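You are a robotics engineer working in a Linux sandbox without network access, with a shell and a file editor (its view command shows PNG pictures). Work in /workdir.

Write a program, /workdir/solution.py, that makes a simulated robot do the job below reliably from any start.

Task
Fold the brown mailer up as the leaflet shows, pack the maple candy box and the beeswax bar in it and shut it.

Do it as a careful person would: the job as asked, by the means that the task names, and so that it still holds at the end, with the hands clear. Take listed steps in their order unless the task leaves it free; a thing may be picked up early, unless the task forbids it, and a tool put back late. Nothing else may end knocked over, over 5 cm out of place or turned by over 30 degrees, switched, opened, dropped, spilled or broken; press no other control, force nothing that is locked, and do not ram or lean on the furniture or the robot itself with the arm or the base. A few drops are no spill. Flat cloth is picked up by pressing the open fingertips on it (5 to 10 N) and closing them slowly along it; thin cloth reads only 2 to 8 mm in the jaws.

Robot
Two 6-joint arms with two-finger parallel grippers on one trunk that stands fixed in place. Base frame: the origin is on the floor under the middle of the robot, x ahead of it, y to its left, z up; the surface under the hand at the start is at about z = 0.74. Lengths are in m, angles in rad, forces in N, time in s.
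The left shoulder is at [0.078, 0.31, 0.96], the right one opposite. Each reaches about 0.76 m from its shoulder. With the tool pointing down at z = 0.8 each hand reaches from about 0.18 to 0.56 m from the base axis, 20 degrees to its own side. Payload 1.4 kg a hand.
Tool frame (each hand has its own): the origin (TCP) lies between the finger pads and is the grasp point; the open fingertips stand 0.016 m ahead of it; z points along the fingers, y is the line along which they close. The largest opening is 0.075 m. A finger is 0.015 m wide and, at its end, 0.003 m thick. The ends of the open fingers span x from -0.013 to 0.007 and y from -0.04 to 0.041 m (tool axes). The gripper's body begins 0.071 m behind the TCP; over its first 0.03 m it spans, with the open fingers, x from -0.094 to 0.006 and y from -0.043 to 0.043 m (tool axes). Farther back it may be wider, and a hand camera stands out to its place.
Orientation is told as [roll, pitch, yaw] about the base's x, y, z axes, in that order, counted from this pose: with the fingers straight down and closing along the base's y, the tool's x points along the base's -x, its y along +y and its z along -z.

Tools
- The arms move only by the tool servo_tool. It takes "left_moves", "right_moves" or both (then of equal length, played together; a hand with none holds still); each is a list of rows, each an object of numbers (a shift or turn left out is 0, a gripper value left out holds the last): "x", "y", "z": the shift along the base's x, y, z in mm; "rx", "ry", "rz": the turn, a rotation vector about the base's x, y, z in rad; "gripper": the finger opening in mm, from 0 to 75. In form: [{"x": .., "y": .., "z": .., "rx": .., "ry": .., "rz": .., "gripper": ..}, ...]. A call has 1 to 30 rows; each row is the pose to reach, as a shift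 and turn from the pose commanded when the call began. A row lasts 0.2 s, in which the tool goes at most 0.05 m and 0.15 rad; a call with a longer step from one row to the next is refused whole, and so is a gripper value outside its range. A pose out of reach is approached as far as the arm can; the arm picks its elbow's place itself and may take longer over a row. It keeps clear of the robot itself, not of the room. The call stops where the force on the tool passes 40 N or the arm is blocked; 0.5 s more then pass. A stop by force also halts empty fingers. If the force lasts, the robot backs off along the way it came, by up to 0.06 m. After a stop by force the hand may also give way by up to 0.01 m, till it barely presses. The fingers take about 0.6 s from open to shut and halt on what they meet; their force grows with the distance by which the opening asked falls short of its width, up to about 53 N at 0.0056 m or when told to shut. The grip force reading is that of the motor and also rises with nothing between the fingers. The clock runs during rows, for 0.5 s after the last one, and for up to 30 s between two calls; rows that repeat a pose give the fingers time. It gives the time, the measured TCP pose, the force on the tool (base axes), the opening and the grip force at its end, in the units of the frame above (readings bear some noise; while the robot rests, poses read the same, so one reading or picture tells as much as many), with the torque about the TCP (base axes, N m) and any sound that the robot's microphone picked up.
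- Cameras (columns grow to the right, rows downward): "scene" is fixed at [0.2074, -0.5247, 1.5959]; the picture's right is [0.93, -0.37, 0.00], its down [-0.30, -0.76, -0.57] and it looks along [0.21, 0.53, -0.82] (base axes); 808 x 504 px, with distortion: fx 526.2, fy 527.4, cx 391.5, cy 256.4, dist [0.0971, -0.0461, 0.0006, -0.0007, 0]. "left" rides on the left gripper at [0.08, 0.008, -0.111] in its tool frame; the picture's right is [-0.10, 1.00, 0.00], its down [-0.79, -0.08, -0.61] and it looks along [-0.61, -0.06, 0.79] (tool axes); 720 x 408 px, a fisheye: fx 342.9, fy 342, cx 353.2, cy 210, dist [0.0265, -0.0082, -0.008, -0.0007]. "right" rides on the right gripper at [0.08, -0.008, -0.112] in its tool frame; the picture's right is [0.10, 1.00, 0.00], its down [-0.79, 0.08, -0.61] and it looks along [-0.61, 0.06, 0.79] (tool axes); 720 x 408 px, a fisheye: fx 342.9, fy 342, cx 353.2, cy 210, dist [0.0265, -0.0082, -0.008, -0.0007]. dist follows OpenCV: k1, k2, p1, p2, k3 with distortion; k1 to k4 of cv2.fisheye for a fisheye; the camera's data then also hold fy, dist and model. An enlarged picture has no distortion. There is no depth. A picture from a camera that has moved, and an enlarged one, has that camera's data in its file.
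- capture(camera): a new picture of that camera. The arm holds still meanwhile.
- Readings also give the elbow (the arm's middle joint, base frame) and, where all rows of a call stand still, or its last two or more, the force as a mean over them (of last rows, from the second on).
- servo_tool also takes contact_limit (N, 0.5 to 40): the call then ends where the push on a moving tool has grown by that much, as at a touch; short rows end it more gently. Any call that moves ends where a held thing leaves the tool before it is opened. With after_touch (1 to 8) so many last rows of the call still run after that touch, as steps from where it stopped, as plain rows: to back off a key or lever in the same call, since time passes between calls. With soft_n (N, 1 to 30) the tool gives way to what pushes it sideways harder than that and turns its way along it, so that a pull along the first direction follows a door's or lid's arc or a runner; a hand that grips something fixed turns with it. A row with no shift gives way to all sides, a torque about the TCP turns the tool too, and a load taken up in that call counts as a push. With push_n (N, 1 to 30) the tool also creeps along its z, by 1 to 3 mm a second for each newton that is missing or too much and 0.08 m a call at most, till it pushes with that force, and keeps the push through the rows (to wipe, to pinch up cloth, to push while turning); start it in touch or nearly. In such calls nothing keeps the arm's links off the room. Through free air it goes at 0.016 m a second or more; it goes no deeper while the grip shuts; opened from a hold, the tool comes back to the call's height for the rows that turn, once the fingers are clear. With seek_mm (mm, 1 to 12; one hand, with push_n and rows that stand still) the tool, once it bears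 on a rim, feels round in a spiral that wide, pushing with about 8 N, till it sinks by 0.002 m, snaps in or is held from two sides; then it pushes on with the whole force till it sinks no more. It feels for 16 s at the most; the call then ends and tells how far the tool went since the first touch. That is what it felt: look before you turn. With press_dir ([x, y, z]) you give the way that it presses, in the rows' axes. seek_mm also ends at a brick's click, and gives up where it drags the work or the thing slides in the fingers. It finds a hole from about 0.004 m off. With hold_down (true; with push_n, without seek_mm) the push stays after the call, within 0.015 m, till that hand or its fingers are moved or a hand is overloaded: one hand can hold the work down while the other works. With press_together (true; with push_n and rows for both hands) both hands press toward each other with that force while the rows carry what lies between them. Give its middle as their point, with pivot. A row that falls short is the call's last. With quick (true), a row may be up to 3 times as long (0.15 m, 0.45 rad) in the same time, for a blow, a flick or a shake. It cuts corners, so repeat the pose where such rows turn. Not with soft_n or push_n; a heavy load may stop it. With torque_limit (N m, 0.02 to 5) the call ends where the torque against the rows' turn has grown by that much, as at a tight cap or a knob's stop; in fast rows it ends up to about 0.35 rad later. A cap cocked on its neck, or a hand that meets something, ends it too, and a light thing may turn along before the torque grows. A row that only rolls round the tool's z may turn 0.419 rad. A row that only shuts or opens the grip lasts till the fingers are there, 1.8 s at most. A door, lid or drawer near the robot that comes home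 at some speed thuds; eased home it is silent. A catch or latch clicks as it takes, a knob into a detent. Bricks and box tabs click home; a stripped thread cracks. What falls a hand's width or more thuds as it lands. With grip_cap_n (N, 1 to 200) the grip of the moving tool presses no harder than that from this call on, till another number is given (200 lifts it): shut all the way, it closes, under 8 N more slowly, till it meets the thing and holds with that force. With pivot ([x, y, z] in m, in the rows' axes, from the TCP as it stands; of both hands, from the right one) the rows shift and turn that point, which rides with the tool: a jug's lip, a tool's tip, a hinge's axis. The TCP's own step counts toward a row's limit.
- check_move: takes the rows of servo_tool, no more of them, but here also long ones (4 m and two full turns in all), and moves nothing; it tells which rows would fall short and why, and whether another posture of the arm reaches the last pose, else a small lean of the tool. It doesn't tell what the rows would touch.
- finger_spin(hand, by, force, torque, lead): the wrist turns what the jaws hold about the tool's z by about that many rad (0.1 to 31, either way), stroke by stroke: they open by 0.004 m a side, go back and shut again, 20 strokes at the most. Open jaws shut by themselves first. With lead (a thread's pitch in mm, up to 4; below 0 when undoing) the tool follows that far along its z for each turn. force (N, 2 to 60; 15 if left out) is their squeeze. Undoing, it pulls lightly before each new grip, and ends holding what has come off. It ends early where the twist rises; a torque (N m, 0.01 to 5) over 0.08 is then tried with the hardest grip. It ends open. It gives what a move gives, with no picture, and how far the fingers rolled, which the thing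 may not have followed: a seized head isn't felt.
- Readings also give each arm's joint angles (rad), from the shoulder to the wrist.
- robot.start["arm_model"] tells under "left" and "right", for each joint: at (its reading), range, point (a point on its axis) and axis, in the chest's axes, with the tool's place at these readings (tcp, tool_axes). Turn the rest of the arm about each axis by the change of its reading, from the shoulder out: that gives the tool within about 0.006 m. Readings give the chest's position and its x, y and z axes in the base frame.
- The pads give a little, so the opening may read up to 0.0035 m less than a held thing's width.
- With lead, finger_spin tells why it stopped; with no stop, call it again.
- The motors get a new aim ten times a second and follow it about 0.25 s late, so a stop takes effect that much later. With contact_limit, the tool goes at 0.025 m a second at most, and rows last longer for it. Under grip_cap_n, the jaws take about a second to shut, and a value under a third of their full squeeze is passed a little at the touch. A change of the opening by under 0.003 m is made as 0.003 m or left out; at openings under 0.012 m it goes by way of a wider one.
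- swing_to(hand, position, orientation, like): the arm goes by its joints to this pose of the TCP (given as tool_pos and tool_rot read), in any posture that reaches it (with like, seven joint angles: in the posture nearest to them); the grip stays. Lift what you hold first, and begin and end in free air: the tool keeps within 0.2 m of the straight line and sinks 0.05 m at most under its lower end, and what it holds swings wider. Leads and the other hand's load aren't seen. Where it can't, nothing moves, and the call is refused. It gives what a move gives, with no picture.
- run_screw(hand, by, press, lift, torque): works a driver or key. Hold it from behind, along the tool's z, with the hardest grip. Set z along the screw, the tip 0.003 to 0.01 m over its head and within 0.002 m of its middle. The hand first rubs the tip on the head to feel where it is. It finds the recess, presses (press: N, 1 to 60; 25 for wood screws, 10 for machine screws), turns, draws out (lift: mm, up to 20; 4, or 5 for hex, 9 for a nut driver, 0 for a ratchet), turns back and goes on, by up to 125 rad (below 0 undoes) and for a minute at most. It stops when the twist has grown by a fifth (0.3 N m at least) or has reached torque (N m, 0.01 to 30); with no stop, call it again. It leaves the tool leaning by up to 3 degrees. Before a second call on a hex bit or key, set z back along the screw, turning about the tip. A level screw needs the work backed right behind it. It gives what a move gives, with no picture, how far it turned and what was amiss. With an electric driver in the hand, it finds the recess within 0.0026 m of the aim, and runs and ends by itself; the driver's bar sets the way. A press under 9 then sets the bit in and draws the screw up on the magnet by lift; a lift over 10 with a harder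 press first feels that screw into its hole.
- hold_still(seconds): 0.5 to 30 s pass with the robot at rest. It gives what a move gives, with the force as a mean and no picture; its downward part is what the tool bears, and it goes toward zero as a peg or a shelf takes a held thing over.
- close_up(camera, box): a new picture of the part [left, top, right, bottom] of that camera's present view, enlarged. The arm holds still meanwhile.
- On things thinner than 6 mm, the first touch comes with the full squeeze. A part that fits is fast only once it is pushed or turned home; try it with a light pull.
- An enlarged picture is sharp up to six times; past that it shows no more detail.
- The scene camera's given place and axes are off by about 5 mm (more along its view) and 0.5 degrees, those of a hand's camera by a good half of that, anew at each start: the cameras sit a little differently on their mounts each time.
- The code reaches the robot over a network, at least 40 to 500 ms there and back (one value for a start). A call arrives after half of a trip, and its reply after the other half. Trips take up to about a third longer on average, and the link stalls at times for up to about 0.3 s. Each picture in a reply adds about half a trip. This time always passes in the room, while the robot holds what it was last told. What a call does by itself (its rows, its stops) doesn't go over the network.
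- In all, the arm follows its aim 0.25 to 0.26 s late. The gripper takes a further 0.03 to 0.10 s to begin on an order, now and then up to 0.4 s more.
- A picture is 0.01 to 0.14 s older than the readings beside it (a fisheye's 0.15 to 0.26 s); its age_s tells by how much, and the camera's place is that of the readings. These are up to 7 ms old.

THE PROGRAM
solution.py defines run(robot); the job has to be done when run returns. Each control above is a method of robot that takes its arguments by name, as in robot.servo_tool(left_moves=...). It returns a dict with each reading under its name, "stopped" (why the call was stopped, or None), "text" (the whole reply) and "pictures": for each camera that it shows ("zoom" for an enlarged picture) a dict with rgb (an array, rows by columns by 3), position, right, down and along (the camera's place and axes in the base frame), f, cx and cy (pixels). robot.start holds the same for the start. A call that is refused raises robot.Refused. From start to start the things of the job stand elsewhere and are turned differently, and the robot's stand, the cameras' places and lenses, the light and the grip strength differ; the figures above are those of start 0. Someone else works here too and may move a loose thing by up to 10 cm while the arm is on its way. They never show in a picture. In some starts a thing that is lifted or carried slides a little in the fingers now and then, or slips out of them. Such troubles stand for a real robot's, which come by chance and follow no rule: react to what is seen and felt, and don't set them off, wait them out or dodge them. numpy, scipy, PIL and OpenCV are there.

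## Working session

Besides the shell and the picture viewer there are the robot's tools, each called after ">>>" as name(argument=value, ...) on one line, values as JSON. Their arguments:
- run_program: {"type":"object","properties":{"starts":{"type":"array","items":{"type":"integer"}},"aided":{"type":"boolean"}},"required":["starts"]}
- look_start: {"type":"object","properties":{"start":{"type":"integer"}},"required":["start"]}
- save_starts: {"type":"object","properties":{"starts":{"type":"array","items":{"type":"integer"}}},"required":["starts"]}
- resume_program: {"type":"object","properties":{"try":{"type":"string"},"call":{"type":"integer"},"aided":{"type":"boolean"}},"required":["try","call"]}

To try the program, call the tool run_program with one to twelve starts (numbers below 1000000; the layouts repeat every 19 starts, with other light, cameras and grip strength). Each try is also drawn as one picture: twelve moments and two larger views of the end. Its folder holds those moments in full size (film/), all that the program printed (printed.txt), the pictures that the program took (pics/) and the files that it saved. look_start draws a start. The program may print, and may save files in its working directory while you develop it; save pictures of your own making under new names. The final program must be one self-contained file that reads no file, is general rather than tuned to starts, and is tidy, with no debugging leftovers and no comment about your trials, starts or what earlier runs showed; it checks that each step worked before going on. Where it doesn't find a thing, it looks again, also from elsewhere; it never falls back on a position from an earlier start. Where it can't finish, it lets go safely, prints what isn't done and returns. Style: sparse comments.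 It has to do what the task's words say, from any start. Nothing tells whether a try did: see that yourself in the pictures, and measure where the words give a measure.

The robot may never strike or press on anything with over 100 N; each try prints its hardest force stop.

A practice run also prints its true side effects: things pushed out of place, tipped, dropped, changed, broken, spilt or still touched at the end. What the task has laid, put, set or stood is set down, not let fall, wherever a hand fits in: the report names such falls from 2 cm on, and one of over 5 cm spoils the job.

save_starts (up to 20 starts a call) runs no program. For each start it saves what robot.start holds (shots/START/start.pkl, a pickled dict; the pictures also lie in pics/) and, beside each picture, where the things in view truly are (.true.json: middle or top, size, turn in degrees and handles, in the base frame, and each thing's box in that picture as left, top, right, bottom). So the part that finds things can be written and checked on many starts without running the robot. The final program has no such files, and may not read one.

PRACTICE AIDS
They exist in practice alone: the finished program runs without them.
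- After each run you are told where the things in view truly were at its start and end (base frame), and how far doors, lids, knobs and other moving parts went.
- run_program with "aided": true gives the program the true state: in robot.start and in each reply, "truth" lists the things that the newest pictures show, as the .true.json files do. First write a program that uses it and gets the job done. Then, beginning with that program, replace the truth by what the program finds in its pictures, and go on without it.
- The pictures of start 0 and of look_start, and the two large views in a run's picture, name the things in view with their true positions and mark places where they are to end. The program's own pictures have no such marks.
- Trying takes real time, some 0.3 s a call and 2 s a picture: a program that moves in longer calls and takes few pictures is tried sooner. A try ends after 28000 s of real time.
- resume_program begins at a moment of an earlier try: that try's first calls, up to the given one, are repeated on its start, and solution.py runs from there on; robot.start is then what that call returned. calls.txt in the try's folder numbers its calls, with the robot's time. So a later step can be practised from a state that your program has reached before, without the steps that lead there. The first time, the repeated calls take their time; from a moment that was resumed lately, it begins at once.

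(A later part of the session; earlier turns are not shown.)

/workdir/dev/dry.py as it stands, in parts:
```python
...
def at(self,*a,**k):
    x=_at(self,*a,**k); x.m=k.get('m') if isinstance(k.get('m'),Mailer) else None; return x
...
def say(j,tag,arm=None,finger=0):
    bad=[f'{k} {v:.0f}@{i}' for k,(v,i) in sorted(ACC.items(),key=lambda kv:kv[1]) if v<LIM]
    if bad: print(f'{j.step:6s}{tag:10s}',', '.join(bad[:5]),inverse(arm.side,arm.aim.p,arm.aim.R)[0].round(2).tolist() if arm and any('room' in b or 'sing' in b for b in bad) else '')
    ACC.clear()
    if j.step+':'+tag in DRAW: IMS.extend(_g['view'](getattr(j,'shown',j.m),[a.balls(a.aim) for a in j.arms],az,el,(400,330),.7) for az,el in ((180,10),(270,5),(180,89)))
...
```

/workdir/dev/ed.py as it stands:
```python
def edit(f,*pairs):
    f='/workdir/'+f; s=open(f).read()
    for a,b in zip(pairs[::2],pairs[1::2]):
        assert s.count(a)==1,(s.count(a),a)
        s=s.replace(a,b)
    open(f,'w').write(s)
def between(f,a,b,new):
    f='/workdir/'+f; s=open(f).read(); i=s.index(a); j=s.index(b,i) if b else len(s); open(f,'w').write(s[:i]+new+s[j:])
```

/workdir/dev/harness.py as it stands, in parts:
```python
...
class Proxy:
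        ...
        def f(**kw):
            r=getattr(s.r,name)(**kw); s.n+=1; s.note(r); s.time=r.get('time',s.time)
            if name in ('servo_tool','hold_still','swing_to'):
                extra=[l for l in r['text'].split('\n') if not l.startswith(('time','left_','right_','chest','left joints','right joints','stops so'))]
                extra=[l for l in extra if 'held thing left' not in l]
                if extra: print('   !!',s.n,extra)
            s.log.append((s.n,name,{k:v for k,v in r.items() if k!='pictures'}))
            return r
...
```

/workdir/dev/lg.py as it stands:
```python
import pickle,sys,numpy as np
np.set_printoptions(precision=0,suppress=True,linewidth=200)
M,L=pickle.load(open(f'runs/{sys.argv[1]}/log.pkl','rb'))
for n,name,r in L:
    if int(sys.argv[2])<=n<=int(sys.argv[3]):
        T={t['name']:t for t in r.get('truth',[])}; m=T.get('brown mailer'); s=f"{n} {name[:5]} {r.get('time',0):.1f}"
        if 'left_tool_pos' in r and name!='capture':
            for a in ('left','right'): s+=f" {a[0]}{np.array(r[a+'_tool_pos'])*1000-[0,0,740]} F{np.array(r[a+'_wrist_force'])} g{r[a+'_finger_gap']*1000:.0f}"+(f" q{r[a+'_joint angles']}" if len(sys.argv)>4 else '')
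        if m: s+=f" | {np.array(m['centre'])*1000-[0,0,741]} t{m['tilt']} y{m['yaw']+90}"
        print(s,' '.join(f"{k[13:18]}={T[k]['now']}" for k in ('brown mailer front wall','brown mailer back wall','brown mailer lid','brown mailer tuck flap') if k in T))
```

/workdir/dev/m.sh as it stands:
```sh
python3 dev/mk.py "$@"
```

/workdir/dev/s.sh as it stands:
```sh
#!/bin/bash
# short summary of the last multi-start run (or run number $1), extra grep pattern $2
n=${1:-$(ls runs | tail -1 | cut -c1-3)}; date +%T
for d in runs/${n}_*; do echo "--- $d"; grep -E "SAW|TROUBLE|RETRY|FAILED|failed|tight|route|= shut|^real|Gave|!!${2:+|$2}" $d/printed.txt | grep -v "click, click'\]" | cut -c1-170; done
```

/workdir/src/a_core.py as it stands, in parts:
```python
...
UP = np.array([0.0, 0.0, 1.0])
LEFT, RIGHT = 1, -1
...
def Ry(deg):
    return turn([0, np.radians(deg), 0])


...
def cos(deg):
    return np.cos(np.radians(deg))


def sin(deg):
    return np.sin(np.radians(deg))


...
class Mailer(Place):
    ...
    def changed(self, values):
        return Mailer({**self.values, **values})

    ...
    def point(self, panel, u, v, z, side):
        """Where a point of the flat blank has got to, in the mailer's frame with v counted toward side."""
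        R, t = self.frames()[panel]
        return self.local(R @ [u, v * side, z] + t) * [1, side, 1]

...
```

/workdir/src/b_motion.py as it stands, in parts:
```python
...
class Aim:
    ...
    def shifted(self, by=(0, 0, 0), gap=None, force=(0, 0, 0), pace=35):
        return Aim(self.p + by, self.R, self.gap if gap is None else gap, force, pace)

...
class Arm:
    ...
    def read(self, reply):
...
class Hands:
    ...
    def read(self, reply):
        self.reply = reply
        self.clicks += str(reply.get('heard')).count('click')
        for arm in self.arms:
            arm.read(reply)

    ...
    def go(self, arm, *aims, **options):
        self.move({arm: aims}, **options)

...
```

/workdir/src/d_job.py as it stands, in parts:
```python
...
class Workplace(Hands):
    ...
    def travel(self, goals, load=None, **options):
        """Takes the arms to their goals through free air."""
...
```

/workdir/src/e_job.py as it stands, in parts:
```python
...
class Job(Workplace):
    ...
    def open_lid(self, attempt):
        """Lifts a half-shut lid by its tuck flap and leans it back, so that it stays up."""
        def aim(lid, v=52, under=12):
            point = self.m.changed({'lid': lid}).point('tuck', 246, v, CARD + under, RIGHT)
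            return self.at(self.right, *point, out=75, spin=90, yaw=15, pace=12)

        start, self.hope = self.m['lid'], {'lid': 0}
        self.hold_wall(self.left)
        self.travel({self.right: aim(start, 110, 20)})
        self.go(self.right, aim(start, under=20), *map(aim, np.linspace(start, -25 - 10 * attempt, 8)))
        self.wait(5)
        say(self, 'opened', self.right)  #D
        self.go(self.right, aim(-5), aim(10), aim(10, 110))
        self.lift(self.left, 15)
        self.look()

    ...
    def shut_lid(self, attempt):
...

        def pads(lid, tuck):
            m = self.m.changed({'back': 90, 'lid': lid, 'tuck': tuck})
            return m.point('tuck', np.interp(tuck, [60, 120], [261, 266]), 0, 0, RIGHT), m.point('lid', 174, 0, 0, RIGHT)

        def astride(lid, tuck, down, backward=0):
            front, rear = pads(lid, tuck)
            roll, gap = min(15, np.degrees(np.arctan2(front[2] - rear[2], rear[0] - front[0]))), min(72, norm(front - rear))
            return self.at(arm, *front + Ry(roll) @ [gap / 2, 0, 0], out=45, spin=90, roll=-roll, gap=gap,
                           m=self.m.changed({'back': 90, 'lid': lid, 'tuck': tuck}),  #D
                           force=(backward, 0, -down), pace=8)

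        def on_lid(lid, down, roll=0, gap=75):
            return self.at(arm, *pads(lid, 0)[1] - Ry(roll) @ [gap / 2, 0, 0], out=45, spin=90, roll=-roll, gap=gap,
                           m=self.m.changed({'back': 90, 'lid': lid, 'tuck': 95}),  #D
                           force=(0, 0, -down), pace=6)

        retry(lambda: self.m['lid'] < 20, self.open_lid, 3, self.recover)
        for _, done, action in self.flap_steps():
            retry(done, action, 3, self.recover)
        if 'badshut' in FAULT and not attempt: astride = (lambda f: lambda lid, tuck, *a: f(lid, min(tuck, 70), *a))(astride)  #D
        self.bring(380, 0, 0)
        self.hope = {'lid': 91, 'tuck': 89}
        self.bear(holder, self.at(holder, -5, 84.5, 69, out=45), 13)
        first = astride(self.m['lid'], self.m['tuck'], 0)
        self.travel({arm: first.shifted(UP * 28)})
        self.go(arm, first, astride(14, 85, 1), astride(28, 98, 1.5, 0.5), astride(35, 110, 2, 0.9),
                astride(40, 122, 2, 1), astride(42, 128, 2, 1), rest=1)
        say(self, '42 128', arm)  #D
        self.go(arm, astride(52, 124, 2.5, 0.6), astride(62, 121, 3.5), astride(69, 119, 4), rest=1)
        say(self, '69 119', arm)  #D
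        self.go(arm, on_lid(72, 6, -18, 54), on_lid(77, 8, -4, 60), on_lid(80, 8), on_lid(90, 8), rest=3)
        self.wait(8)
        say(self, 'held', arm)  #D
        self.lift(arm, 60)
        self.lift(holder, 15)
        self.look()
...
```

>>> run_program(starts=[15,18,33,23,28,36], aided=true)

```text
start 15: the program ran to its end; ended at 1121 s after 426 calls; force stops 0; side effects: none; picture: runs/095_start15/film.png
truly, at the start (base frame, m): brown mailer middle [0.373, 0.007, 0.741], turned -64.0 degrees; maple candy box middle [0.398, 0.278, 0.749], turned -48.0 degrees; brown mailer inside top [0.376, 0.009, 0.743], turned -64.0 degrees; beeswax bar middle [0.582, -0.221, 0.748], turned -141.0 degrees; brown mailer left inner wall middle [0.29, 0.177, 0.741], turned to 0.0 degrees (shut 90.0, open 0.0); brown mailer left wall top middle [0.305, 0.146, 0.741], turned to 0.0 degrees (shut 90.0, open 0.0); brown mailer left outer wall middle [0.32, 0.115, 0.741], turned to -0.0 degrees (shut 90.0, open 0.0); brown mailer left front ear middle [0.25, 0.068, 0.741], turned to -0.0 degrees (shut 90.0, open 0.0); brown mailer left back ear middle [0.401, 0.142, 0.741], turned to 0.0 degrees (shut 90.0, open 0.0); brown mailer left lid wing middle [0.482, 0.171, 0.741], turned to 0.0 degrees (shut 90.0, open 0.0); brown mailer front wall middle [0.296, -0.03, 0.741], turned to 0.0 degrees (shut 90.0, open 0.0); brown mailer back wall middle [0.45, 0.044, 0.741], turned to -0.0 degrees (shut 90.0, open 0.0); brown mailer lid middle [0.525, 0.081, 0.741], turned to -0.0 degrees (shut 90.0, open 0.0); end wall middle [0.415, -0.83, 0.798], turned -90.0 degrees; brown mailer right front ear middle [0.345, -0.127, 0.741], turned to -0.0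 degrees (shut 90.0, open 0.0); brown mailer right outer wall middle [0.425, -0.101, 0.741], turned to -0.0 degrees (shut 90.0, open 0.0)
truly, at the end (base frame, m): brown mailer middle [0.377, 0.002, 0.741], turned -89.0 degrees; brown mailer right wall top middle [0.379, -0.083, 0.804], turned to 93.6 degrees (shut 90.0, open 0.0); brown mailer left wall top middle [0.375, 0.087, 0.805], turned to 79.6 degrees (shut 90.0, open 0.0); brown mailer right outer wall middle [0.379, -0.086, 0.773], turned to 89.6 degrees (shut 90.0, open 0.0); brown mailer left outer wall middle [0.375, 0.091, 0.773], turned to 89.7 degrees (shut 90.0, open 0.0); brown mailer right inner wall middle [0.379, -0.079, 0.773], turned to 85.7 degrees (shut 90.0, open 0.0); brown mailer left inner wall middle [0.375, 0.084, 0.775], turned to 99.6 degrees (shut 90.0, open 0.0); brown mailer lid middle [0.378, 0.002, 0.802], turned to 91.4 degrees (shut 90.0, open 0.0); brown mailer back wall middle [0.431, 0.004, 0.773], turned to 91.1 degrees (shut 90.0, open 0.0); brown mailer front wall middle [0.323, 0.001, 0.773], turned to 89.3 degrees (shut 90.0, open 0.0)
truly, parts that move: brown mailer left inner wall turns from 90 (shut) to 0 (open) degrees: 0 at the start, 0 to 111 on the way, 99.6 at the end; brown mailer left wall top turns from 90 (shut) to 0 (open) degrees: 0 at the start, -0.2 to 92 on the way, 79.6 at the end; brown mailer left outer wall turns from 90 (shut) to 0 (open) degrees: -0 at the start, -1.5 to 90.5 on the way, 89.7 at the end; brown mailer left front ear turns from 90 (shut) to 0 (open) degrees: -0 at the start, -13.1 to 156.1 on the way, 89.6 at the end; brown mailer left back ear turns from 90 (shut) to 0 (open) degrees: 0 at the start, -25.5 to 153.2 on the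 way, 89.5 at the end; brown mailer left lid wing turns from 90 (shut) to 0 (open) degrees: 0 at the start, -13.1 to 148.6 on the way, 89.1 at the end; brown mailer front wall turns from 90 (shut) to 0 (open) degrees: 0 at the start, 0 to 141.2 on the way, 89.3 at the end; brown mailer back wall turns from 90 (shut) to 0 (open) degrees: -0 at the start, -0 to 107.9 on the way, 91.1 at the end

start 18: the program ran to its end; ended at 968 s after 398 calls; force stops 0; side effects: none; picture: runs/095_start18/film.png
truly, at the start (base frame, m): brown mailer middle [0.243, -0.047, 0.741], turned -120.0 degrees; maple candy box middle [0.542, 0.247, 0.749], turned -99.0 degrees; brown mailer inside top [0.247, -0.049, 0.743], turned -120.0 degrees; beeswax bar middle [0.473, -0.316, 0.748], turned -106.0 degrees; brown mailer left wall top middle [0.32, 0.088, 0.741], turned to 0.0 degrees (shut 90.0, open 0.0); brown mailer left outer wall middle [0.303, 0.057, 0.741], turned to -0.0 degrees (shut 90.0, open 0.0); brown mailer left inner wall middle [0.337, 0.117, 0.741], turned to 0.0 degrees (shut 90.0, open 0.0); brown mailer left back ear middle [0.37, 0.006, 0.741], turned to 0.0 degrees (shut 90.0, open 0.0); brown mailer left front ear middle [0.224, 0.089, 0.741], turned to -0.0 degrees (shut 90.0, open 0.0); brown mailer back wall middle [0.318, -0.089, 0.741], turned to -0.0 degrees (shut 90.0, open 0.0); brown mailer left lid wing middle [0.44, -0.044, 0.741], turned to 0.0 degrees (shut 90.0, open 0.0); brown mailer front wall middle [0.169, -0.005, 0.741], turned to 0.0 degrees (shut 90.0, open 0.0); brown mailer lid middle [0.391, -0.131, 0.741], turned to -0.0 degrees (shut 90.0, open 0.0); end wall middle [0.315, -0.83, 0.798], turned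 -90.0 degrees; brown mailer right outer wall middle [0.184, -0.151, 0.741], turned to -0.0 degrees (shut 90.0, open 0.0); brown mailer right back ear middle [0.263, -0.183, 0.741], turned to 0.0 degrees (shut 90.0, open 0.0)
truly, at the end (base frame, m): brown mailer middle [0.387, 0.049, 0.741], turned -101.0 degrees; maple candy box middle [0.398, 0.076, 0.752], turned 169.0 degrees; brown mailer inside top [0.391, 0.048, 0.743], turned -101.0 degrees; beeswax bar middle [0.388, 0.014, 0.751], turned 170.0 degrees; brown mailer left lid wing middle [0.42, 0.12, 0.85], turned to 91.2 degrees (shut 90.0, open 0.0); brown mailer left wall top middle [0.404, 0.132, 0.805], turned to 80.4 degrees (shut 90.0, open 0.0); brown mailer left outer wall middle [0.404, 0.136, 0.773], turned to 89.6 degrees (shut 90.0, open 0.0); brown mailer left inner wall middle [0.403, 0.129, 0.775], turned to 98.8 degrees (shut 90.0, open 0.0); brown mailer tuck flap middle [0.387, 0.049, 0.905], turned to 76.5 degrees (shut 90.0, open 0.0); brown mailer lid middle [0.427, 0.041, 0.855], turned to 14.2 degrees (shut 90.0, open 0.0); brown mailer right lid wing middle [0.39, -0.03, 0.85], turned to 91.5 degrees (shut 90.0, open 0.0); brown mailer right wall top middle [0.37, -0.035, 0.805], turned to 81.0 degrees (shut 90.0, open 0.0); brown mailer front wall middle [0.334, 0.06, 0.773], turned to 89.5 degrees (shut 90.0, open 0.0); brown mailer back wall middle [0.44, 0.038, 0.773], turned to 90.2 degrees (shut 90.0, open 0.0); brown mailer right outer wall middle [0.37, -0.038, 0.773], turned to 89.6 degrees (shut 90.0, open 0.0); brown mailer right inner wall middle [0.371, -0.031, 0.775], turned to 98.3 degrees (shut 90.0, open 0.0)
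truly, parts that move: brown mailer left wall top turns from 90 (shut) to 0 (open) degrees: 0 at the start, -0.4 to 83.1 on the way, 80.4 at the end; brown mailer left outer wall turns from 90 (shut) to 0 (open) degrees: -0 at the start, -1.4 to 90.4 on the way, 89.6 at the end; brown mailer left inner wall turns from 90 (shut) to 0 (open) degrees: 0 at the start, 0 to 111.3 on the way, 98.8 at the end; brown mailer left back ear turns from 90 (shut) to 0 (open) degrees: 0 at the start, -15.3 to 151.2 on the way, 89.5 at the end; brown mailer left front ear turns from 90 (shut) to 0 (open) degrees: -0 at the start, -33.9 to 156 on the way, 89.5 at the end; brown mailer back wall turns from 90 (shut) to 0 (open) degrees: -0 at the start, -0 to 109.6 on the way, 90.2 at the end; brown mailer left lid wing turns from 90 (shut) to 0 (open) degrees: 0 at the start, 0 to 154.2 on the way, 91.2 at the end; brown mailer front wall turns from 90 (shut) to 0 (open) degrees: 0 at the start, 0 to 148.4 on the way, 89.5 at the end

start 33: the program ran to its end; ended at 988 s after 408 calls; force stops 0; side effects: none; picture: runs/095_start33/film.png
truly, at the start (base frame, m): brown mailer middle [0.37, -0.143, 0.741], turned -102.0 degrees; maple candy box middle [0.425, 0.321, 0.749], turned 12.0 degrees; brown mailer inside top [0.374, -0.144, 0.743], turned -102.0 degrees; beeswax bar middle [0.567, -0.353, 0.748], turned -33.0 degrees; brown mailer right inner wall middle [0.33, -0.328, 0.741], turned to 0.0 degrees (shut 90.0, open 0.0); brown mailer right wall top middle [0.337, -0.294, 0.741], turned to 0.0 degrees (shut 90.0, open 0.0); brown mailer right outer wall middle [0.345, -0.26, 0.741], turned to -0.0 degrees (shut 90.0, open 0.0); end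 wall middle [0.415, -0.88, 0.798], turned -90.0 degrees; brown mailer right front ear middle [0.265, -0.231, 0.741], turned to -0.0 degrees (shut 90.0, open 0.0); brown mailer right back ear middle [0.429, -0.267, 0.741], turned to 0.0 degrees (shut 90.0, open 0.0); comb frame middle [0.415, -0.92, 0.792], turned -90.0 degrees; brown mailer right lid wing middle [0.515, -0.277, 0.741], turned to 0.0 degrees (shut 90.0, open 0.0); entrance wall middle [0.415, -0.96, 0.798], turned -90.0 degrees
truly, at the end (base frame, m): brown mailer right wall top middle [0.38, -0.084, 0.804], turned to 93.8 degrees (shut 90.0, open 0.0); brown mailer left wall top middle [0.38, 0.087, 0.805], turned to 89.1 degrees (shut 90.0, open 0.0); brown mailer right outer wall middle [0.38, -0.087, 0.773], turned to 89.6 degrees (shut 90.0, open 0.0); brown mailer left outer wall middle [0.38, 0.09, 0.773], turned to 89.6 degrees (shut 90.0, open 0.0); brown mailer right lid wing middle [0.381, -0.075, 0.779], turned to 90.0 degrees (shut 90.0, open 0.0); brown mailer right inner wall middle [0.38, -0.08, 0.773], turned to 85.6 degrees (shut 90.0, open 0.0); brown mailer left inner wall middle [0.38, 0.083, 0.774], turned to 90.2 degrees (shut 90.0, open 0.0); brown mailer lid middle [0.38, 0.002, 0.802], turned to 91.3 degrees (shut 90.0, open 0.0); brown mailer back wall middle [0.433, 0.002, 0.773], turned to 91.2 degrees (shut 90.0, open 0.0); brown mailer front wall middle [0.326, 0.002, 0.773], turned to 89.2 degrees (shut 90.0, open 0.0); leaflet middle [0.81, -0.08, 0.873], turned -88.0 degrees
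truly, parts that move: brown mailer right inner wall turns from 90 (shut) to 0 (open) degrees: 0 at the start, 0 to 111.3 on the way, 85.6 at the end; brown mailer right wall top turns from 90 (shut) to 0 (open) degrees: 0 at the start, -0.1 to 99 on the way, 93.8 at the end; brown mailer right outer wall turns from 90 (shut) to 0 (open) degrees: -0 at the start, -0 to 90.4 on the way, 89.6 at the end; brown mailer right front ear turns from 90 (shut) to 0 (open) degrees: -0 at the start, -18.3 to 157.1 on the way, 89.5 at the end; brown mailer right back ear turns from 90 (shut) to 0 (open) degrees: 0 at the start, -16.8 to 155 on the way, 89.5 at the end; brown mailer right lid wing turns from 90 (shut) to 0 (open) degrees: 0 at the start, -25.3 to 153.6 on the way, 90 at the end; brown mailer front wall turns from 90 (shut) to 0 (open) degrees: 0 at the start, 0 to 143 on the way, 89.2 at the end; brown mailer back wall turns from 90 (shut) to 0 (open) degrees: -0 at the start, -0 to 108.5 on the way, 91.2 at the end

start 23: the program ran to its end; ended at 1021 s after 384 calls; force stops 0; side effects: none; picture: runs/095_start23/film.png
truly, at the start (base frame, m): brown mailer middle [0.419, 0.02, 0.741], turned -72.0 degrees; maple candy box middle [0.542, 0.26, 0.749], turned -105.0 degrees; brown mailer inside top [0.423, 0.021, 0.743], turned -72.0 degrees; beeswax bar middle [0.485, -0.336, 0.748], turned 107.0 degrees; brown mailer left inner wall middle [0.361, 0.2, 0.741], turned to 0.0 degrees (shut 90.0, open 0.0); brown mailer left wall top middle [0.372, 0.167, 0.741], turned to 0.0 degrees (shut 90.0, open 0.0); brown mailer left outer wall middle [0.382, 0.134, 0.741], turned to -0.0 degrees (shut 90.0, open 0.0); brown mailer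 left front ear middle [0.306, 0.098, 0.741], turned to -0.0 degrees (shut 90.0, open 0.0); brown mailer left back ear middle [0.466, 0.149, 0.741], turned to 0.0 degrees (shut 90.0, open 0.0)
truly, at the end (base frame, m): brown mailer middle [0.384, 0.065, 0.741], turned -89.0 degrees; maple candy box middle [0.387, 0.096, 0.752], turned -178.0 degrees; beeswax bar middle [0.394, 0.032, 0.751], turned -179.0 degrees; brown mailer left lid wing middle [0.397, 0.142, 0.846], turned to 90.4 degrees (shut 90.0, open 0.0); brown mailer left wall top middle [0.382, 0.15, 0.805], turned to 89.6 degrees (shut 90.0, open 0.0); brown mailer left outer wall middle [0.382, 0.153, 0.773], turned to 89.6 degrees (shut 90.0, open 0.0); brown mailer left inner wall middle [0.382, 0.146, 0.774], turned to 89.7 degrees (shut 90.0, open 0.0); brown mailer left front ear middle [0.352, 0.149, 0.772], turned to 89.5 degrees (shut 90.0, open 0.0); brown mailer tuck flap middle [0.375, 0.065, 0.9], turned to 76.2 degrees (shut 90.0, open 0.0); brown mailer lid middle [0.42, 0.066, 0.854], turned to 19.9 degrees (shut 90.0, open 0.0); brown mailer right lid wing middle [0.4, -0.012, 0.846], turned to 90.4 degrees (shut 90.0, open 0.0); brown mailer back wall middle [0.438, 0.066, 0.773], turned to 89.9 degrees (shut 90.0, open 0.0); brown mailer front wall middle [0.33, 0.064, 0.773], turned to 89.6 degrees (shut 90.0, open 0.0); brown mailer right wall top middle [0.386, -0.02, 0.805], turned to 89.4 degrees (shut 90.0, open 0.0); brown mailer right outer wall middle [0.386, -0.024, 0.773], turned to 89.6 degrees (shut 90.0, open 0.0); brown mailer right inner wall middle [0.386, -0.016, 0.774], turned to 89.9 degrees (shut 90.0, open 0.0)
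truly, parts that move: brown mailer left inner wall turns from 90 (shut) to 0 (open) degrees: 0 at the start, 0 to 109.2 on the way, 89.7 at the end; brown mailer left wall top turns from 90 (shut) to 0 (open) degrees: 0 at the start, -0.3 to 93.8 on the way, 89.6 at the end; brown mailer left outer wall turns from 90 (shut) to 0 (open) degrees: -0 at the start, -1.5 to 90.4 on the way, 89.6 at the end; brown mailer left front ear turns from 90 (shut) to 0 (open) degrees: -0 at the start, -71.8 to 155.7 on the way, 89.5 at the end; brown mailer left back ear turns from 90 (shut) to 0 (open) degrees: 0 at the start, -22.6 to 153.7 on the way, 89.5 at the end; brown mailer right inner wall turns from 90 (shut) to 0 (open) degrees: 0 at the start, 0 to 108.6 on the way, 89.9 at the end; brown mailer right front ear turns from 90 (shut) to 0 (open) degrees: -0 at the start, -71.8 to 158.1 on the way, 89.5 at the end; brown mailer right wall top turns from 90 (shut) to 0 (open) degrees: 0 at the start, -0.2 to 98.7 on the way, 89.4 at the end

start 28: the program ran to its end; ended at 1090 s after 406 calls; force stops 0; side effects: none; picture: runs/095_start28/film.png
truly, at the start (base frame, m): brown mailer middle [0.265, 0.017, 0.741], turned -89.0 degrees; maple candy box middle [0.424, 0.327, 0.749], turned 166.0 degrees; brown mailer inside top [0.269, 0.017, 0.743], turned -89.0 degrees; beeswax bar middle [0.322, -0.367, 0.748], turned -105.0 degrees; brown mailer right wall top middle [0.269, -0.138, 0.741], turned to 0.0 degrees (shut 90.0, open 0.0); brown mailer right outer wall middle [0.268, -0.103, 0.741], turned to -0.0 degrees (shut 90.0, open 0.0); brown mailer right back ear middle [0.352, -0.09, 0.741], turned to 0.0 degrees (shut 90.0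, open 0.0); brown mailer right inner wall middle [0.27, -0.172, 0.741], turned to 0.0 degrees (shut 90.0, open 0.0); brown mailer right front ear middle [0.184, -0.094, 0.741], turned to -0.0 degrees (shut 90.0, open 0.0); brown mailer right lid wing middle [0.437, -0.08, 0.741], turned to 0.0 degrees (shut 90.0, open 0.0); brown mailer back wall middle [0.351, 0.019, 0.741], turned to -0.0 degrees (shut 90.0, open 0.0); brown mailer left outer wall middle [0.263, 0.137, 0.741], turned to -0.0 degrees (shut 90.0, open 0.0); brown mailer left wall top middle [0.262, 0.172, 0.741], turned to 0.0 degrees (shut 90.0, open 0.0); brown mailer left front ear middle [0.179, 0.124, 0.741], turned to -0.0 degrees (shut 90.0, open 0.0); brown mailer left back ear middle [0.347, 0.127, 0.741], turned to 0.0 degrees (shut 90.0, open 0.0); brown mailer front wall middle [0.18, 0.015, 0.741], turned to 0.0 degrees (shut 90.0, open 0.0)
truly, at the end (base frame, m): brown mailer middle [0.388, 0.053, 0.741], turned -105.0 degrees; maple candy box middle [0.399, 0.077, 0.752], turned 165.0 degrees; brown mailer inside top [0.392, 0.052, 0.743], turned -105.0 degrees; beeswax bar middle [0.387, 0.016, 0.751], turned 166.0 degrees; brown mailer left lid wing middle [0.425, 0.124, 0.849], turned to 87.9 degrees (shut 90.0, open 0.0); brown mailer left wall top middle [0.41, 0.135, 0.805], turned to 89.4 degrees (shut 90.0, open 0.0); brown mailer left front ear middle [0.38, 0.143, 0.772], turned to 89.5 degrees (shut 90.0, open 0.0); brown mailer left outer wall middle [0.41, 0.139, 0.773], turned to 89.6 degrees (shut 90.0, open 0.0); brown mailer left inner wall middle [0.409, 0.132, 0.774], turned to 89.9 degrees (shut 90.0, open 0.0); brown mailer tuck flap middle [0.387, 0.053,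 0.905], turned to 76.4 degrees (shut 90.0, open 0.0); brown mailer lid middle [0.427, 0.043, 0.855], turned to 14.7 degrees (shut 90.0, open 0.0); brown mailer right lid wing middle [0.386, -0.025, 0.849], turned to 91.5 degrees (shut 90.0, open 0.0); brown mailer front wall middle [0.335, 0.067, 0.773], turned to 89.5 degrees (shut 90.0, open 0.0); brown mailer right wall top middle [0.366, -0.029, 0.804], turned to 93.6 degrees (shut 90.0, open 0.0); brown mailer back wall middle [0.44, 0.039, 0.773], turned to 90.1 degrees (shut 90.0, open 0.0); brown mailer right outer wall middle [0.365, -0.033, 0.773], turned to 89.6 degrees (shut 90.0, open 0.0)
truly, parts that move: brown mailer right wall top turns from 90 (shut) to 0 (open) degrees: 0 at the start, -0.1 to 98.8 on the way, 93.6 at the end; brown mailer right outer wall turns from 90 (shut) to 0 (open) degrees: -0 at the start, -0 to 90.4 on the way, 89.6 at the end; brown mailer right back ear turns from 90 (shut) to 0 (open) degrees: 0 at the start, -24.3 to 153.5 on the way, 89.5 at the end; brown mailer right inner wall turns from 90 (shut) to 0 (open) degrees: 0 at the start, 0 to 109.5 on the way, 85.7 at the end; brown mailer right front ear turns from 90 (shut) to 0 (open) degrees: -0 at the start, -27 to 156.1 on the way, 89.5 at the end; brown mailer right lid wing turns from 90 (shut) to 0 (open) degrees: 0 at the start, -24.9 to 154.7 on the way, 91.5 at the end; brown mailer back wall turns from 90 (shut) to 0 (open) degrees: -0 at the start, -0 to 110.9 on the way, 90.1 at the end; brown mailer left outer wall turns from 90 (shut) to 0 (open) degrees: -0 at the start, -1.5 to 90.5 on the way, 89.6 at the end

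start 36: the program ran to its end; ended at 1007 s after 405 calls; force stops 0; side effects: none; picture: runs/095_start36/film.png
truly, at the start (base frame, m): brown mailer middle [0.255, 0.002, 0.741], turned -113.0 degrees; maple candy box middle [0.313, 0.281, 0.749], turned 131.0 degrees; brown mailer inside top [0.259, 0.001, 0.743], turned -113.0 degrees; beeswax bar middle [0.41, -0.349, 0.748], turned -18.0 degrees; brown mailer left inner wall middle [0.328, 0.177, 0.741], turned to 0.0 degrees (shut 90.0, open 0.0); brown mailer right lid wing middle [0.373, -0.155, 0.741], turned to 0.0 degrees (shut 90.0, open 0.0); brown mailer left wall top middle [0.315, 0.145, 0.741], turned to 0.0 degrees (shut 90.0, open 0.0); brown mailer left outer wall middle [0.301, 0.113, 0.741], turned to -0.0 degrees (shut 90.0, open 0.0); brown mailer right back ear middle [0.291, -0.13, 0.741], turned to 0.0 degrees (shut 90.0, open 0.0); brown mailer left back ear middle [0.374, 0.07, 0.741], turned to 0.0 degrees (shut 90.0, open 0.0); brown mailer lid middle [0.411, -0.063, 0.741], turned to -0.0 degrees (shut 90.0, open 0.0); brown mailer left front ear middle [0.219, 0.135, 0.741], turned to -0.0 degrees (shut 90.0, open 0.0); brown mailer back wall middle [0.334, -0.031, 0.741], turned to -0.0 degrees (shut 90.0, open 0.0); brown mailer right outer wall middle [0.209, -0.108, 0.741], turned to -0.0 degrees (shut 90.0, open 0.0); brown mailer right wall top middle [0.195, -0.141, 0.741], turned to 0.0 degrees (shut 90.0, open 0.0); brown mailer tuck flap middle [0.485, -0.094, 0.741], turned to -0.0 degrees (shut 90.0, open 0.0)
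truly, at the end (base frame, m): brown mailer middle [0.388, 0.004, 0.741], turned -91.0 degrees; brown mailer right wall top middle [0.387, -0.082, 0.805], turned to 80.9 degrees (shut 90.0, open 0.0); brown mailer left wall top middle [0.389, 0.089, 0.805], turned to 79.9 degrees (shut 90.0, open 0.0); brown mailer right outer wall middle [0.387, -0.085, 0.773], turned to 89.6 degrees (shut 90.0, open 0.0); brown mailer left outer wall middle [0.389, 0.092, 0.773], turned to 89.6 degrees (shut 90.0, open 0.0); brown mailer right inner wall middle [0.387, -0.078, 0.775], turned to 98.4 degrees (shut 90.0, open 0.0); brown mailer left inner wall middle [0.389, 0.085, 0.775], turned to 99.4 degrees (shut 90.0, open 0.0); brown mailer lid middle [0.388, 0.004, 0.802], turned to 91.5 degrees (shut 90.0, open 0.0); brown mailer back wall middle [0.441, 0.003, 0.773], turned to 91.0 degrees (shut 90.0, open 0.0); brown mailer front wall middle [0.333, 0.004, 0.773], turned to 89.4 degrees (shut 90.0, open 0.0); leaflet middle [0.687, -0.059, 0.873], turned -91.0 degrees
truly, parts that move: brown mailer left inner wall turns from 90 (shut) to 0 (open) degrees: 0 at the start, 0 to 109.9 on the way, 99.4 at the end; brown mailer right lid wing turns from 90 (shut) to 0 (open) degrees: 0 at the start, -25.3 to 155.4 on the way, 91.9 at the end; brown mailer left wall top turns from 90 (shut) to 0 (open) degrees: 0 at the start, -0.3 to 95.2 on the way, 79.9 at the end; brown mailer left outer wall turns from 90 (shut) to 0 (open) degrees: -0 at the start, -1.7 to 90.5 on the way, 89.6 at the end; brown mailer right back ear turns from 90 (shut) to 0 (open) degrees: 0 at the start, -27.4 to 154.3 on the way, 89.5 at the end; brown mailer left back ear turns from 90 (shut) to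 0 (open) degrees: 0 at the start, -27.4 to 154.6 on the way, 89.5 at the end; brown mailer lid turns from 90 (shut) to 0 (open) degrees: -0 at the start, -58.4 to 91.5 on the way, 91.5 at the end; brown mailer left front ear turns from 90 (shut) to 0 (open) degrees: -0 at the start, -8.7 to 160.8 on the way, 89.5 at the end
```

```bash
cd /workdir && dev/s.sh 095 "^blank|^far|= tuck|42 128"
```

```text
22:36:57
--- runs/095_start15
blank [380.   16.   24.  369.5   3.1  26.1] 303
far 688.0 [np.float64(0.9), np.float64(1.7)]
372   972s = tuck     | 386,2,0,0d,t0 back=91? lid=-12? tuck=75
376   991s 42 128     r [ 14.5  -1.2 124.8] e[18.6 -1.2 21.6] F[0.3 2.  5.5] g56 | 378,5,0,-1d,t0 lid=7 tuck=101
   SAW shut 22 0 [ 0.3  0.5 -0. ] Lw 88-8
   RETRY shut_lid 1
415  1093s 42 128     r [-16.5   2.2 101.4] e[-12.4   2.2  -1.8] F[ 0.  -0.   2.3] g41 | 377,2,0,1d,t0 back=91? lid=54 tuck=119 Ro=90?
426  1120s = shut     | 377,2,0,1d,t0 
real 1187
--- runs/095_start18
blank [240.  -48.  -28.  234.5 -46.2 -29.4] 206
far 592.0 [np.float64(2.0), np.float64(1.5)]
356   867s = tuck     | 392,-3,0,0d,t0 back=91? lid=-14? tuck=76
360   886s 42 128     r [ 16.9   1.6 126.6] e[20.9  1.6 23.4] F[1.6 4.  5.6] g56 | 390,-3,1,-1d,t0 lid=9 tuck=99
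   RETRY shut_lid 1
   TROUBLE the fingers missed the front wall
FAILED shut the fingers missed the front wall
398   968s failed     | 387,49,0,-11d,t0 tuck=76
real 1054
--- runs/095_start23
blank [428.   20.   16.  423.1  11.3  17.8] 331
far 720.0 [np.float64(1.3), np.float64(1.6)]
   tight left room 13@3 arms 230@3 [-0.39, 0.27, 2.73, -0.22, 2.28, 1.36]
355   945s = tuck     | 383,2,0,1d,t0 back=91? lid=-12? tuck=73
359   965s 42 128     r [ 14.9  -0.5 122.5] e[18.9 -0.5 19.3] F[0.6 0.9 3.3] g56 | 359,4,0,-1d,t0 lid=-2 tuck=113
   RETRY shut_lid 1
   TROUBLE the fingers missed the front wall
FAILED shut the fingers missed the front wall
384  1020s failed     | 384,65,0,1d,t0 tuck=76
real 1065
--- runs/095_start28
blank [264.    0.    4.  269.7  16.3   0.9] 271
far 592.0 [np.float64(0.8), np.float64(2.0)]
   SAW front 6 556 [ 0.5 -0.8 -0.3] tuck 0+8
364   978s = tuck     | 384,-7,0,-2d,t0 back=90? lid=-11? tuck=75?
368   998s 42 128     r [ 18.4   0.9 127.8] e[22.4  0.9 24.6] F[-0.5  5.   7. ] g56 | 383,-7,1,-2d,t0 lid=8 tuck=100
   RETRY shut_lid 1
   TROUBLE the fingers missed the front wall
FAILED shut the fingers missed the front wall
406  1089s failed     | 388,53,0,-15d,t0 tuck=76
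real 1140
--- runs/095_start33
blank [ 380.  -100.   -12.   364.3 -130.9  -12.3] 379
far 712.0 [np.float64(1.0), np.float64(1.9)]
354   849s = tuck     | 394,-10,0,-3d,t0 back=90? lid=-12? tuck=76
358   867s 42 128     r [ 16.2   0.3 125.8] e[20.2  0.3 22.6] F[1.1 5.  6.5] g56 | 393,-10,1,-3d,t0 lid=9 tuck=100
   RETRY shut_lid 1
397   963s 42 128     r [-13.7   3.5 101. ] e[-9.7  3.5 -2.2] F[-1.4  0.4  2.7] g42 | 380,2,0,0d,t0 lid=52 tuck=122
408   988s = shut     | 380,2,0,0d,t0 
real 1071
--- runs/095_start36
blank [256.   -8.  -24.  247.8   0.4 -23.3] 329
far 592.0 [np.float64(0.9), np.float64(1.1)]
351   862s = tuck     | 397,6,0,-2d,t0 back=91? lid=-12? tuck=75
355   881s 42 128     r [ 18.2   2.2 128.2] e[22.2  2.2 25. ] F[0.9 5.6 5.7] g56 | 395,5,1,-2d,t0 lid=8 tuck=100
   SAW shut 19 0 [-0.1 -0.6 -0.5] Lw 90-7
   RETRY shut_lid 1
394   980s 42 128     r [ -8.9   1.3 102.6] e[-4.8  1.3 -0.6] F[-0.4  0.8  2.9] g43 | 385,5,1,-1d,t0 lid=51 tuck=118
405  1007s = shut     | 388,4,0,-1d,t0 front=89?
real 1072
```

```bash
cd /workdir && python3 - <<'E'
exec(open('dev/ed.py').read())
between('src/e_job.py','        def pads(lid, tuck):','        def on_lid(','''        def pads(lid, tuck):
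            m = self.m.changed({'back': 90, 'lid': lid, 'tuck': tuck})
            return m.point('tuck', np.interp(lid, [10, 40], [259, 266]), 0, 0, RIGHT), m.point('lid', 174, 0, 0, RIGHT)

        def astride(lid, tuck, down=0, backward=0, slack=0):
            front, rear = pads(lid, tuck)
            roll = min(15, np.degrees(np.arctan2(front[2] - rear[2], rear[0] - front[0])))
            gap = min(72, (rear - front) @ [cos(lid), 0, sin(lid)] / cos(lid + roll) + slack)
            return self.at(arm, *front + Ry(roll) @ [gap / 2, 0, 0], out=45, spin=90, roll=-roll, gap=gap,
                           m=self.m.changed({'back': 90, 'lid': lid, 'tuck': tuck}),  #D
                           force=(backward, 0, -down), pace=8)

''')
between('src/e_job.py',"        first = astride(","        say(self, '42 128'",'''        lid, tuck = self.m['lid'], self.m['tuck']
        first, level = astride(lid, tuck, slack=30), max(tuck + 8, 100 - lid)
        self.travel({arm: first.shifted(UP * 28)})
        self.go(arm, first, astride(lid + 3, level, 1, slack=25), astride(lid + 3, level, 1, slack=5), rest=1)
        self.go(arm, astride(12, 110, 1.5, slack=5), astride(25, 112, 1.5, slack=4), astride(35, 118, 2, 0.5, 2),
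                astride(42, 128, 2, 0.8), rest=1)
''')
edit('src/e_job.py',"self.m['lid'] < 20, self.open_lid","self.m['lid'] < 5, self.open_lid","-25 - 10 * attempt","-38 - 8 * attempt","{'lid': 0}","{'lid': -3}",
"lambda lid, tuck, *a: f(lid, min(tuck, 70), *a))","lambda lid, tuck, *a, **k: f(lid, min(tuck, 85), *a, **k))")
E
FAULT="fine shut_lid" dev/m.sh - 095_start18 tuck;  LIM=-3 python3 dev/dry.py
```

```text
resume 095_start18 356
shut    .0       r:room -7@2 [0.43, 0.88, 0.86, 1.21, 0.77, -0.96]
```

>>> resume_program(try="095_start18", call=356, aided=true)

```text
start 18: the program ran to its end; ended at 1055 s after 89 calls; force stops 0; side effects: none; picture: runs/096_start18/film.png
truly, at the start (base frame, m): brown mailer middle [0.243, -0.047, 0.741], turned -120.0 degrees; maple candy box middle [0.542, 0.247, 0.749], turned -99.0 degrees; brown mailer inside top [0.247, -0.049, 0.743], turned -120.0 degrees; beeswax bar middle [0.473, -0.316, 0.748], turned -106.0 degrees; brown mailer left wall top middle [0.32, 0.088, 0.741], turned to 0.0 degrees (shut 90.0, open 0.0); brown mailer left outer wall middle [0.303, 0.057, 0.741], turned to -0.0 degrees (shut 90.0, open 0.0); brown mailer left inner wall middle [0.337, 0.117, 0.741], turned to 0.0 degrees (shut 90.0, open 0.0); brown mailer left back ear middle [0.37, 0.006, 0.741], turned to 0.0 degrees (shut 90.0, open 0.0); brown mailer left front ear middle [0.224, 0.089, 0.741], turned to -0.0 degrees (shut 90.0, open 0.0); brown mailer back wall middle [0.318, -0.089, 0.741], turned to -0.0 degrees (shut 90.0, open 0.0); brown mailer left lid wing middle [0.44, -0.044, 0.741], turned to 0.0 degrees (shut 90.0, open 0.0); brown mailer front wall middle [0.169, -0.005, 0.741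], turned to 0.0 degrees (shut 90.0, open 0.0); brown mailer lid middle [0.391, -0.131, 0.741], turned to -0.0 degrees (shut 90.0, open 0.0); end wall middle [0.315, -0.83, 0.798], turned -90.0 degrees; brown mailer right outer wall middle [0.184, -0.151, 0.741], turned to -0.0 degrees (shut 90.0, open 0.0); brown mailer right back ear middle [0.263, -0.183, 0.741], turned to 0.0 degrees (shut 90.0, open 0.0)
truly, at the end (base frame, m): brown mailer right wall top middle [0.372, -0.094, 0.805], turned to 80.9 degrees (shut 90.0, open 0.0); brown mailer left wall top middle [0.374, 0.076, 0.805], turned to 80.1 degrees (shut 90.0, open 0.0); brown mailer right outer wall middle [0.372, -0.098, 0.773], turned to 89.6 degrees (shut 90.0, open 0.0); brown mailer right inner wall middle [0.372, -0.09, 0.775], turned to 98.4 degrees (shut 90.0, open 0.0); brown mailer left outer wall middle [0.374, 0.079, 0.773], turned to 89.6 degrees (shut 90.0, open 0.0); brown mailer left inner wall middle [0.374, 0.072, 0.775], turned to 99.1 degrees (shut 90.0, open 0.0); brown mailer lid middle [0.373, -0.009, 0.802], turned to 91.4 degrees (shut 90.0, open 0.0); brown mailer back wall middle [0.426, -0.009, 0.773], turned to 91.0 degrees (shut 90.0, open 0.0); brown mailer front wall middle [0.319, -0.009, 0.773], turned to 89.4 degrees (shut 90.0, open 0.0); leaflet middle [0.692, -0.053, 0.873], turned -93.0 degrees
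truly, parts that move: brown mailer left wall top turns from 90 (shut) to 0 (open) degrees: 0 at the start, -0.4 to 83.1 on the way, 80.1 at the end; brown mailer left outer wall turns from 90 (shut) to 0 (open) degrees: -0 at the start, -1.4 to 90.4 on the way, 89.6 at the end; brown mailer left inner wall turns from 90 (shut) to 0 (open) degrees: 0 at the start, 0 to 111.3 on the way, 99.1 at the end; brown mailer left back ear turns from 90 (shut) to 0 (open) degrees: 0 at the start, -15.3 to 151.2 on the way, 89.5 at the end; brown mailer left front ear turns from 90 (shut) to 0 (open) degrees: -0 at the start, -33.9 to 156 on the way, 89.5 at the end; brown mailer back wall turns from 90 (shut) to 0 (open) degrees: -0 at the start, -0 to 109.6 on the way, 91 at the end; brown mailer left lid wing turns from 90 (shut) to 0 (open) degrees: 0 at the start, 0 to 154.2 on the way, 91.1 at the end; brown mailer front wall turns from 90 (shut) to 0 (open) degrees: 0 at the start, 0 to 148.4 on the way, 89.4 at the end
```

```bash
cd /workdir && cat runs/096_*/printed.txt | cut -c11-130 | head -22
```

```text
 hold       l [-5.5 87.1 63.6] e[-0.5  2.6 -5.4] F[-0.8  1.4 13.4] g0 | 392,-3,0,0d,t0 front=90 back=91 lid=-14 tuck=76 
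   .0       r [ 73.3  -2.6 177.9] e[-4.6 -2.6  2. ] F[ 4.7  0.  -0.1] g69 | 392,-3,0,0d,t0 tuck=80
   .1       r [ 61.1  -0.3 156.5] e[-4.5 -0.3  4.2] F[2.3 0.  1.2] g63 | 392,-3,0,0d,t0 lid=-9 tuck=109
   .2       r [ 56.1   0.  157.3] e[0.2 0.  2.4] F[ 3.4 -1.1  3.1] g41 | 392,-3,0,0d,t0 lid=-14 tuck=114
   .0       r [ 23.6   1.8 142.7] e[1.5 1.8 0.9] F[ 2.7 -1.3  2.1] g47 | 389,-3,0,0d,t0 lid=5 tuck=116
   .1       r [ 10.    1.7 128.3] e[2.1 1.7 5.3] F[ 2.3 -0.1  1.8] g56 | 389,-3,0,0d,t0 lid=16
   .2       r [ -2.7   2.  115.5] e[-1.5  2.   3.4] F[ 1.1 -0.9  2.6] g52 | 387,-4,0,-1d,t0 lid=29 tuck=122
   .3       r [ -4.    1.8 106.9] e[-0.   1.8  3.7] F[ 1.  -0.3  2.8] g42 | 385,-4,0,-1d,t0 lid=34 tuck=136
 42 128     r [ -4.    1.8 106.9] e[-0.   1.8  3.7] F[ 1.  -0.3  2.8] g42 | 385,-4,0,-1d,t0 
   .0       r [ -4.1   1.  101.4] e[7.4 1.  8.8] F[1.1 0.2 2.8] g45 | 385,-4,0,-1d,t0 tuck=134
   .1       r [-5.5 -0.5 93.6] e[11.  -0.5 12.8] F[-3.1  2.4  8.2] g46 | 385,-3,0,-1d,t0 lid=38 tuck=132
   .2       r [-7.9 -1.1 87. ] e[10.8 -1.1 15. ] F[-4.   3.6  9.8] g48 | 386,-3,1,0d,t0 lid=44 tuck=128
 69 119     r [-7.9 -1.1 87. ] e[10.8 -1.1 15. ] F[-4.   3.6  9.8] g48 | 386,-3,1,0d,t0 
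   .0       r [ 1.3 -3.7 97.2] e[26.6 -3.7 22.1] F[-0.6  1.9 10.4] g54 | 391,-2,0,1d,t0 lid=33 tuck=120
   .1       r [ 15.4  -5.2 101.8] e[46.5 -5.2 25.2] F[-1.5  0.7 12.4] g60 | 392,-2,11,2d,t11 lid=38 tuck=112
   .2       r [ 11.3  -6.2 101.6] e[50.6 -6.2 25.9] F[-1.1 -0.  12.5] g75 | 392,-3,15,3d,t15 lid=41 tuck=88
   .3       r [12.8 -6.2 96.3] e[53.2 -6.2 30.4] F[-1.2  2.9 16.1] g75 | 391,-4,18,4d,t19 back=88 lid=52 tuck=85
 held       r [13.  -6.6 96. ] e[53.4 -6.6 30.1] F[-0.5  3.2 16. ] g75 | 392,-4,18,4d,t19 
t 0 0 [ 0.4 -0.1  0. ] 
hut_lid 1
 hold       l [-27.8  82.8  68.1] e[ 0.2  0.8 -1.9] F[ 0.3  1.6 15.8] g20 | 368,-8,0,4d,t0 back=91 lid=25 tuck=77
 opened     r [ 84.9  53.1 153.6] e[-5.7  1.1 -3.9] F[-3.4  0.8 -0.5] g0 | 372,-7,2,6d,t1 back=88? lid=-23 tuck=73 Rw=14
```

```bash
cd /workdir && python3 dev/lg.py 096_start18 357 368 | cut -c1-150 | grep -v captu;  python3 dev/lg.py 095_start23 356 359 | cut -c1-150; for d in runs/095_*; do grep -A1 "= tuck" $d/printed.txt | tail -1 | cut -c11-100; done
```

```text
357 servo 871.5 l[385. 109. 109.] F[1. 1. 2.] g0 r[ 402. -202.  152.] F[-2.  0. -0.] g75 | [392.  -3.   0.] t0 y0.0 front=89.5 back =90.8 lid=-14.0 tu
358 servo 874.1 l[384.  97.  77.] F[-1.  1. 13.] g0 r[ 402. -202.  152.] F[-1. -0. -0.] g75 | [392.  -3.   0.] t0 y0.0 front=89.5 back =90.8 lid=-14.0
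359 servo 877.7 l[370. 120.  33.] F[-0. -0.  1.] g0 r[471.  -7. 216.] F[-4. -1. -1.] g69 | [392.  -3.   0.] t0 y0.0 front=89.5 back =90.7 lid=-14.1 tu
360 servo 879.1 l[370. 120.  33.] F[0. 0. 1.] g0 r[470.  -7. 192.] F[ 5.  0. -0.] g69 | [392.  -3.   0.] t0 y0.0 front=89.5 back =90.7 lid=-13.5 tuck 
361 servo 880.4 l[370. 120.  33.] F[0. 1. 0.] g0 r[457.  -8. 170.] F[2. 0. 1.] g63 | [392.  -3.   0.] t0 y0.0 front=89.5 back =90.7 lid=-9.1 tuck =109
362 servo 881.6 l[370. 120.  33.] F[ 1. -0.  0.] g0 r[452.  -9. 171.] F[3. 1. 3.] g41 | [392.  -3.   0.] t0 y0.0 front=89.5 back =90.7 lid=-13.8 tuck 
363 servo 883.8 l[370. 120.  33.] F[-0. -0.  0.] g0 r[419. -10. 156.] F[3. 1. 2.] g47 | [389.  -3.   0.] t0 y0.0 front=89.9580797390832 back =91.2 lid
364 servo 884.9 l[370. 120.  33.] F[ 1.  1. -0.] g0 r[405. -10. 142.] F[2. 0. 2.] g56 | [389.  -3.   0.] t0 y0.0 back =91.2 lid=15.8 tuck =115.1
365 servo 886.3 l[370. 120.  33.] F[-0.  1. -1.] g0 r[391. -11. 130.] F[1. 1. 3.] g52 | [387.  -4.   0.] t0 y-1.0 front=89.5 back =91.2 lid=28.7 tuck 
366 servo 887.5 l[370. 120.  33.] F[-1. -0.  0.] g0 r[387. -10. 123.] F[1. 0. 3.] g42 | [385.  -4.   0.] t0 y-1.0 front=89.5 back =91.2 lid=33.9 tuck 
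367 servo 888.5 l[370. 120.  33.] F[0. 0. 0.] g0 r[384. -10. 118.] F[ 1. -0.  3.] g45 | [385.  -4.   0.] t0 y-1.0 front=89.5 back =91.2 lid=33.3 tuck 
368 servo 890.0 l[370. 120.  33.] F[0. 1. 0.] g0 r[379.  -8. 108.] F[-3. -2.  8.] g46 | [385.  -3.   0.] t0 y-1.0 front=89.5 back =91.1 lid=37.9 tuck 
356 servo 952.7 l[373. 110. 104.] F[ 0. -0.  2.] g0 r[ 396. -199.  157.] F[-3. -0. -0.] g75 | [383.   2.   0.] t0 y1.0 front=89.5 back =90.8 lid=-12.3
357 servo 955.6 l[371.  98.  72.] F[-0.  2. 17.] g0 r[ 396. -199.  157.] F[-2. -0. -1.] g75 | [383.   2.   0.] t0 y1.0 front=89.5 back =90.7 lid=-12.3
358 servo 959.5 l[371.  98.  72.] F[-1.  2. 16.] g0 r[456.  -8. 223.] F[-3. -1. -2.] g72 | [383.   2.   0.] t0 y1.0 front=89.36034064011187 back =90.7
359 servo 964.9 l[357. 122.  28.] F[ 1. -0.  1.] g0 r[388.  -8. 140.] F[ 1. -1.  3.] g56 | [359.   4.   0.] t0 y-1.0 back =91.2 lid=-2.3 tuck =112.9
 hold       l [-6.1 85.8 64.3] e[-1.1  1.3 -4.7] F[-0.1  1.3 13.9] g0 | 386,2,0,0d,t0 
 hold       l [-5.5 86.4 63.9] e[-0.5  1.9 -5.1] F[ 0.8  0.3 13.5] g0 | 392,-3,0,0d,t0 
 hold       l [-7.  87.6 63.1] e[-2.   3.1 -5.9] F[-0.2  2.2 17.2] g0 | 383,2,0,1d,t0 
 hold       l [-4.8 86.6 66. ] e[ 0.2  2.1 -3. ] F[-0.8  0.9 14.6] g0 | 384,-7,0,-2d,t0 
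 hold       l [-5.1 85.7 64.7] e[-0.1  1.2 -4.3] F[ 1.9  0.3 15.5] g0 | 394,-10,0,-3d,t0 
 hold       l [-6.8 88.2 62.8] e[-1.8  3.7 -6.2] F[-1.   2.5 15.5] g0 | 397,6,0,-2d,t0 
```

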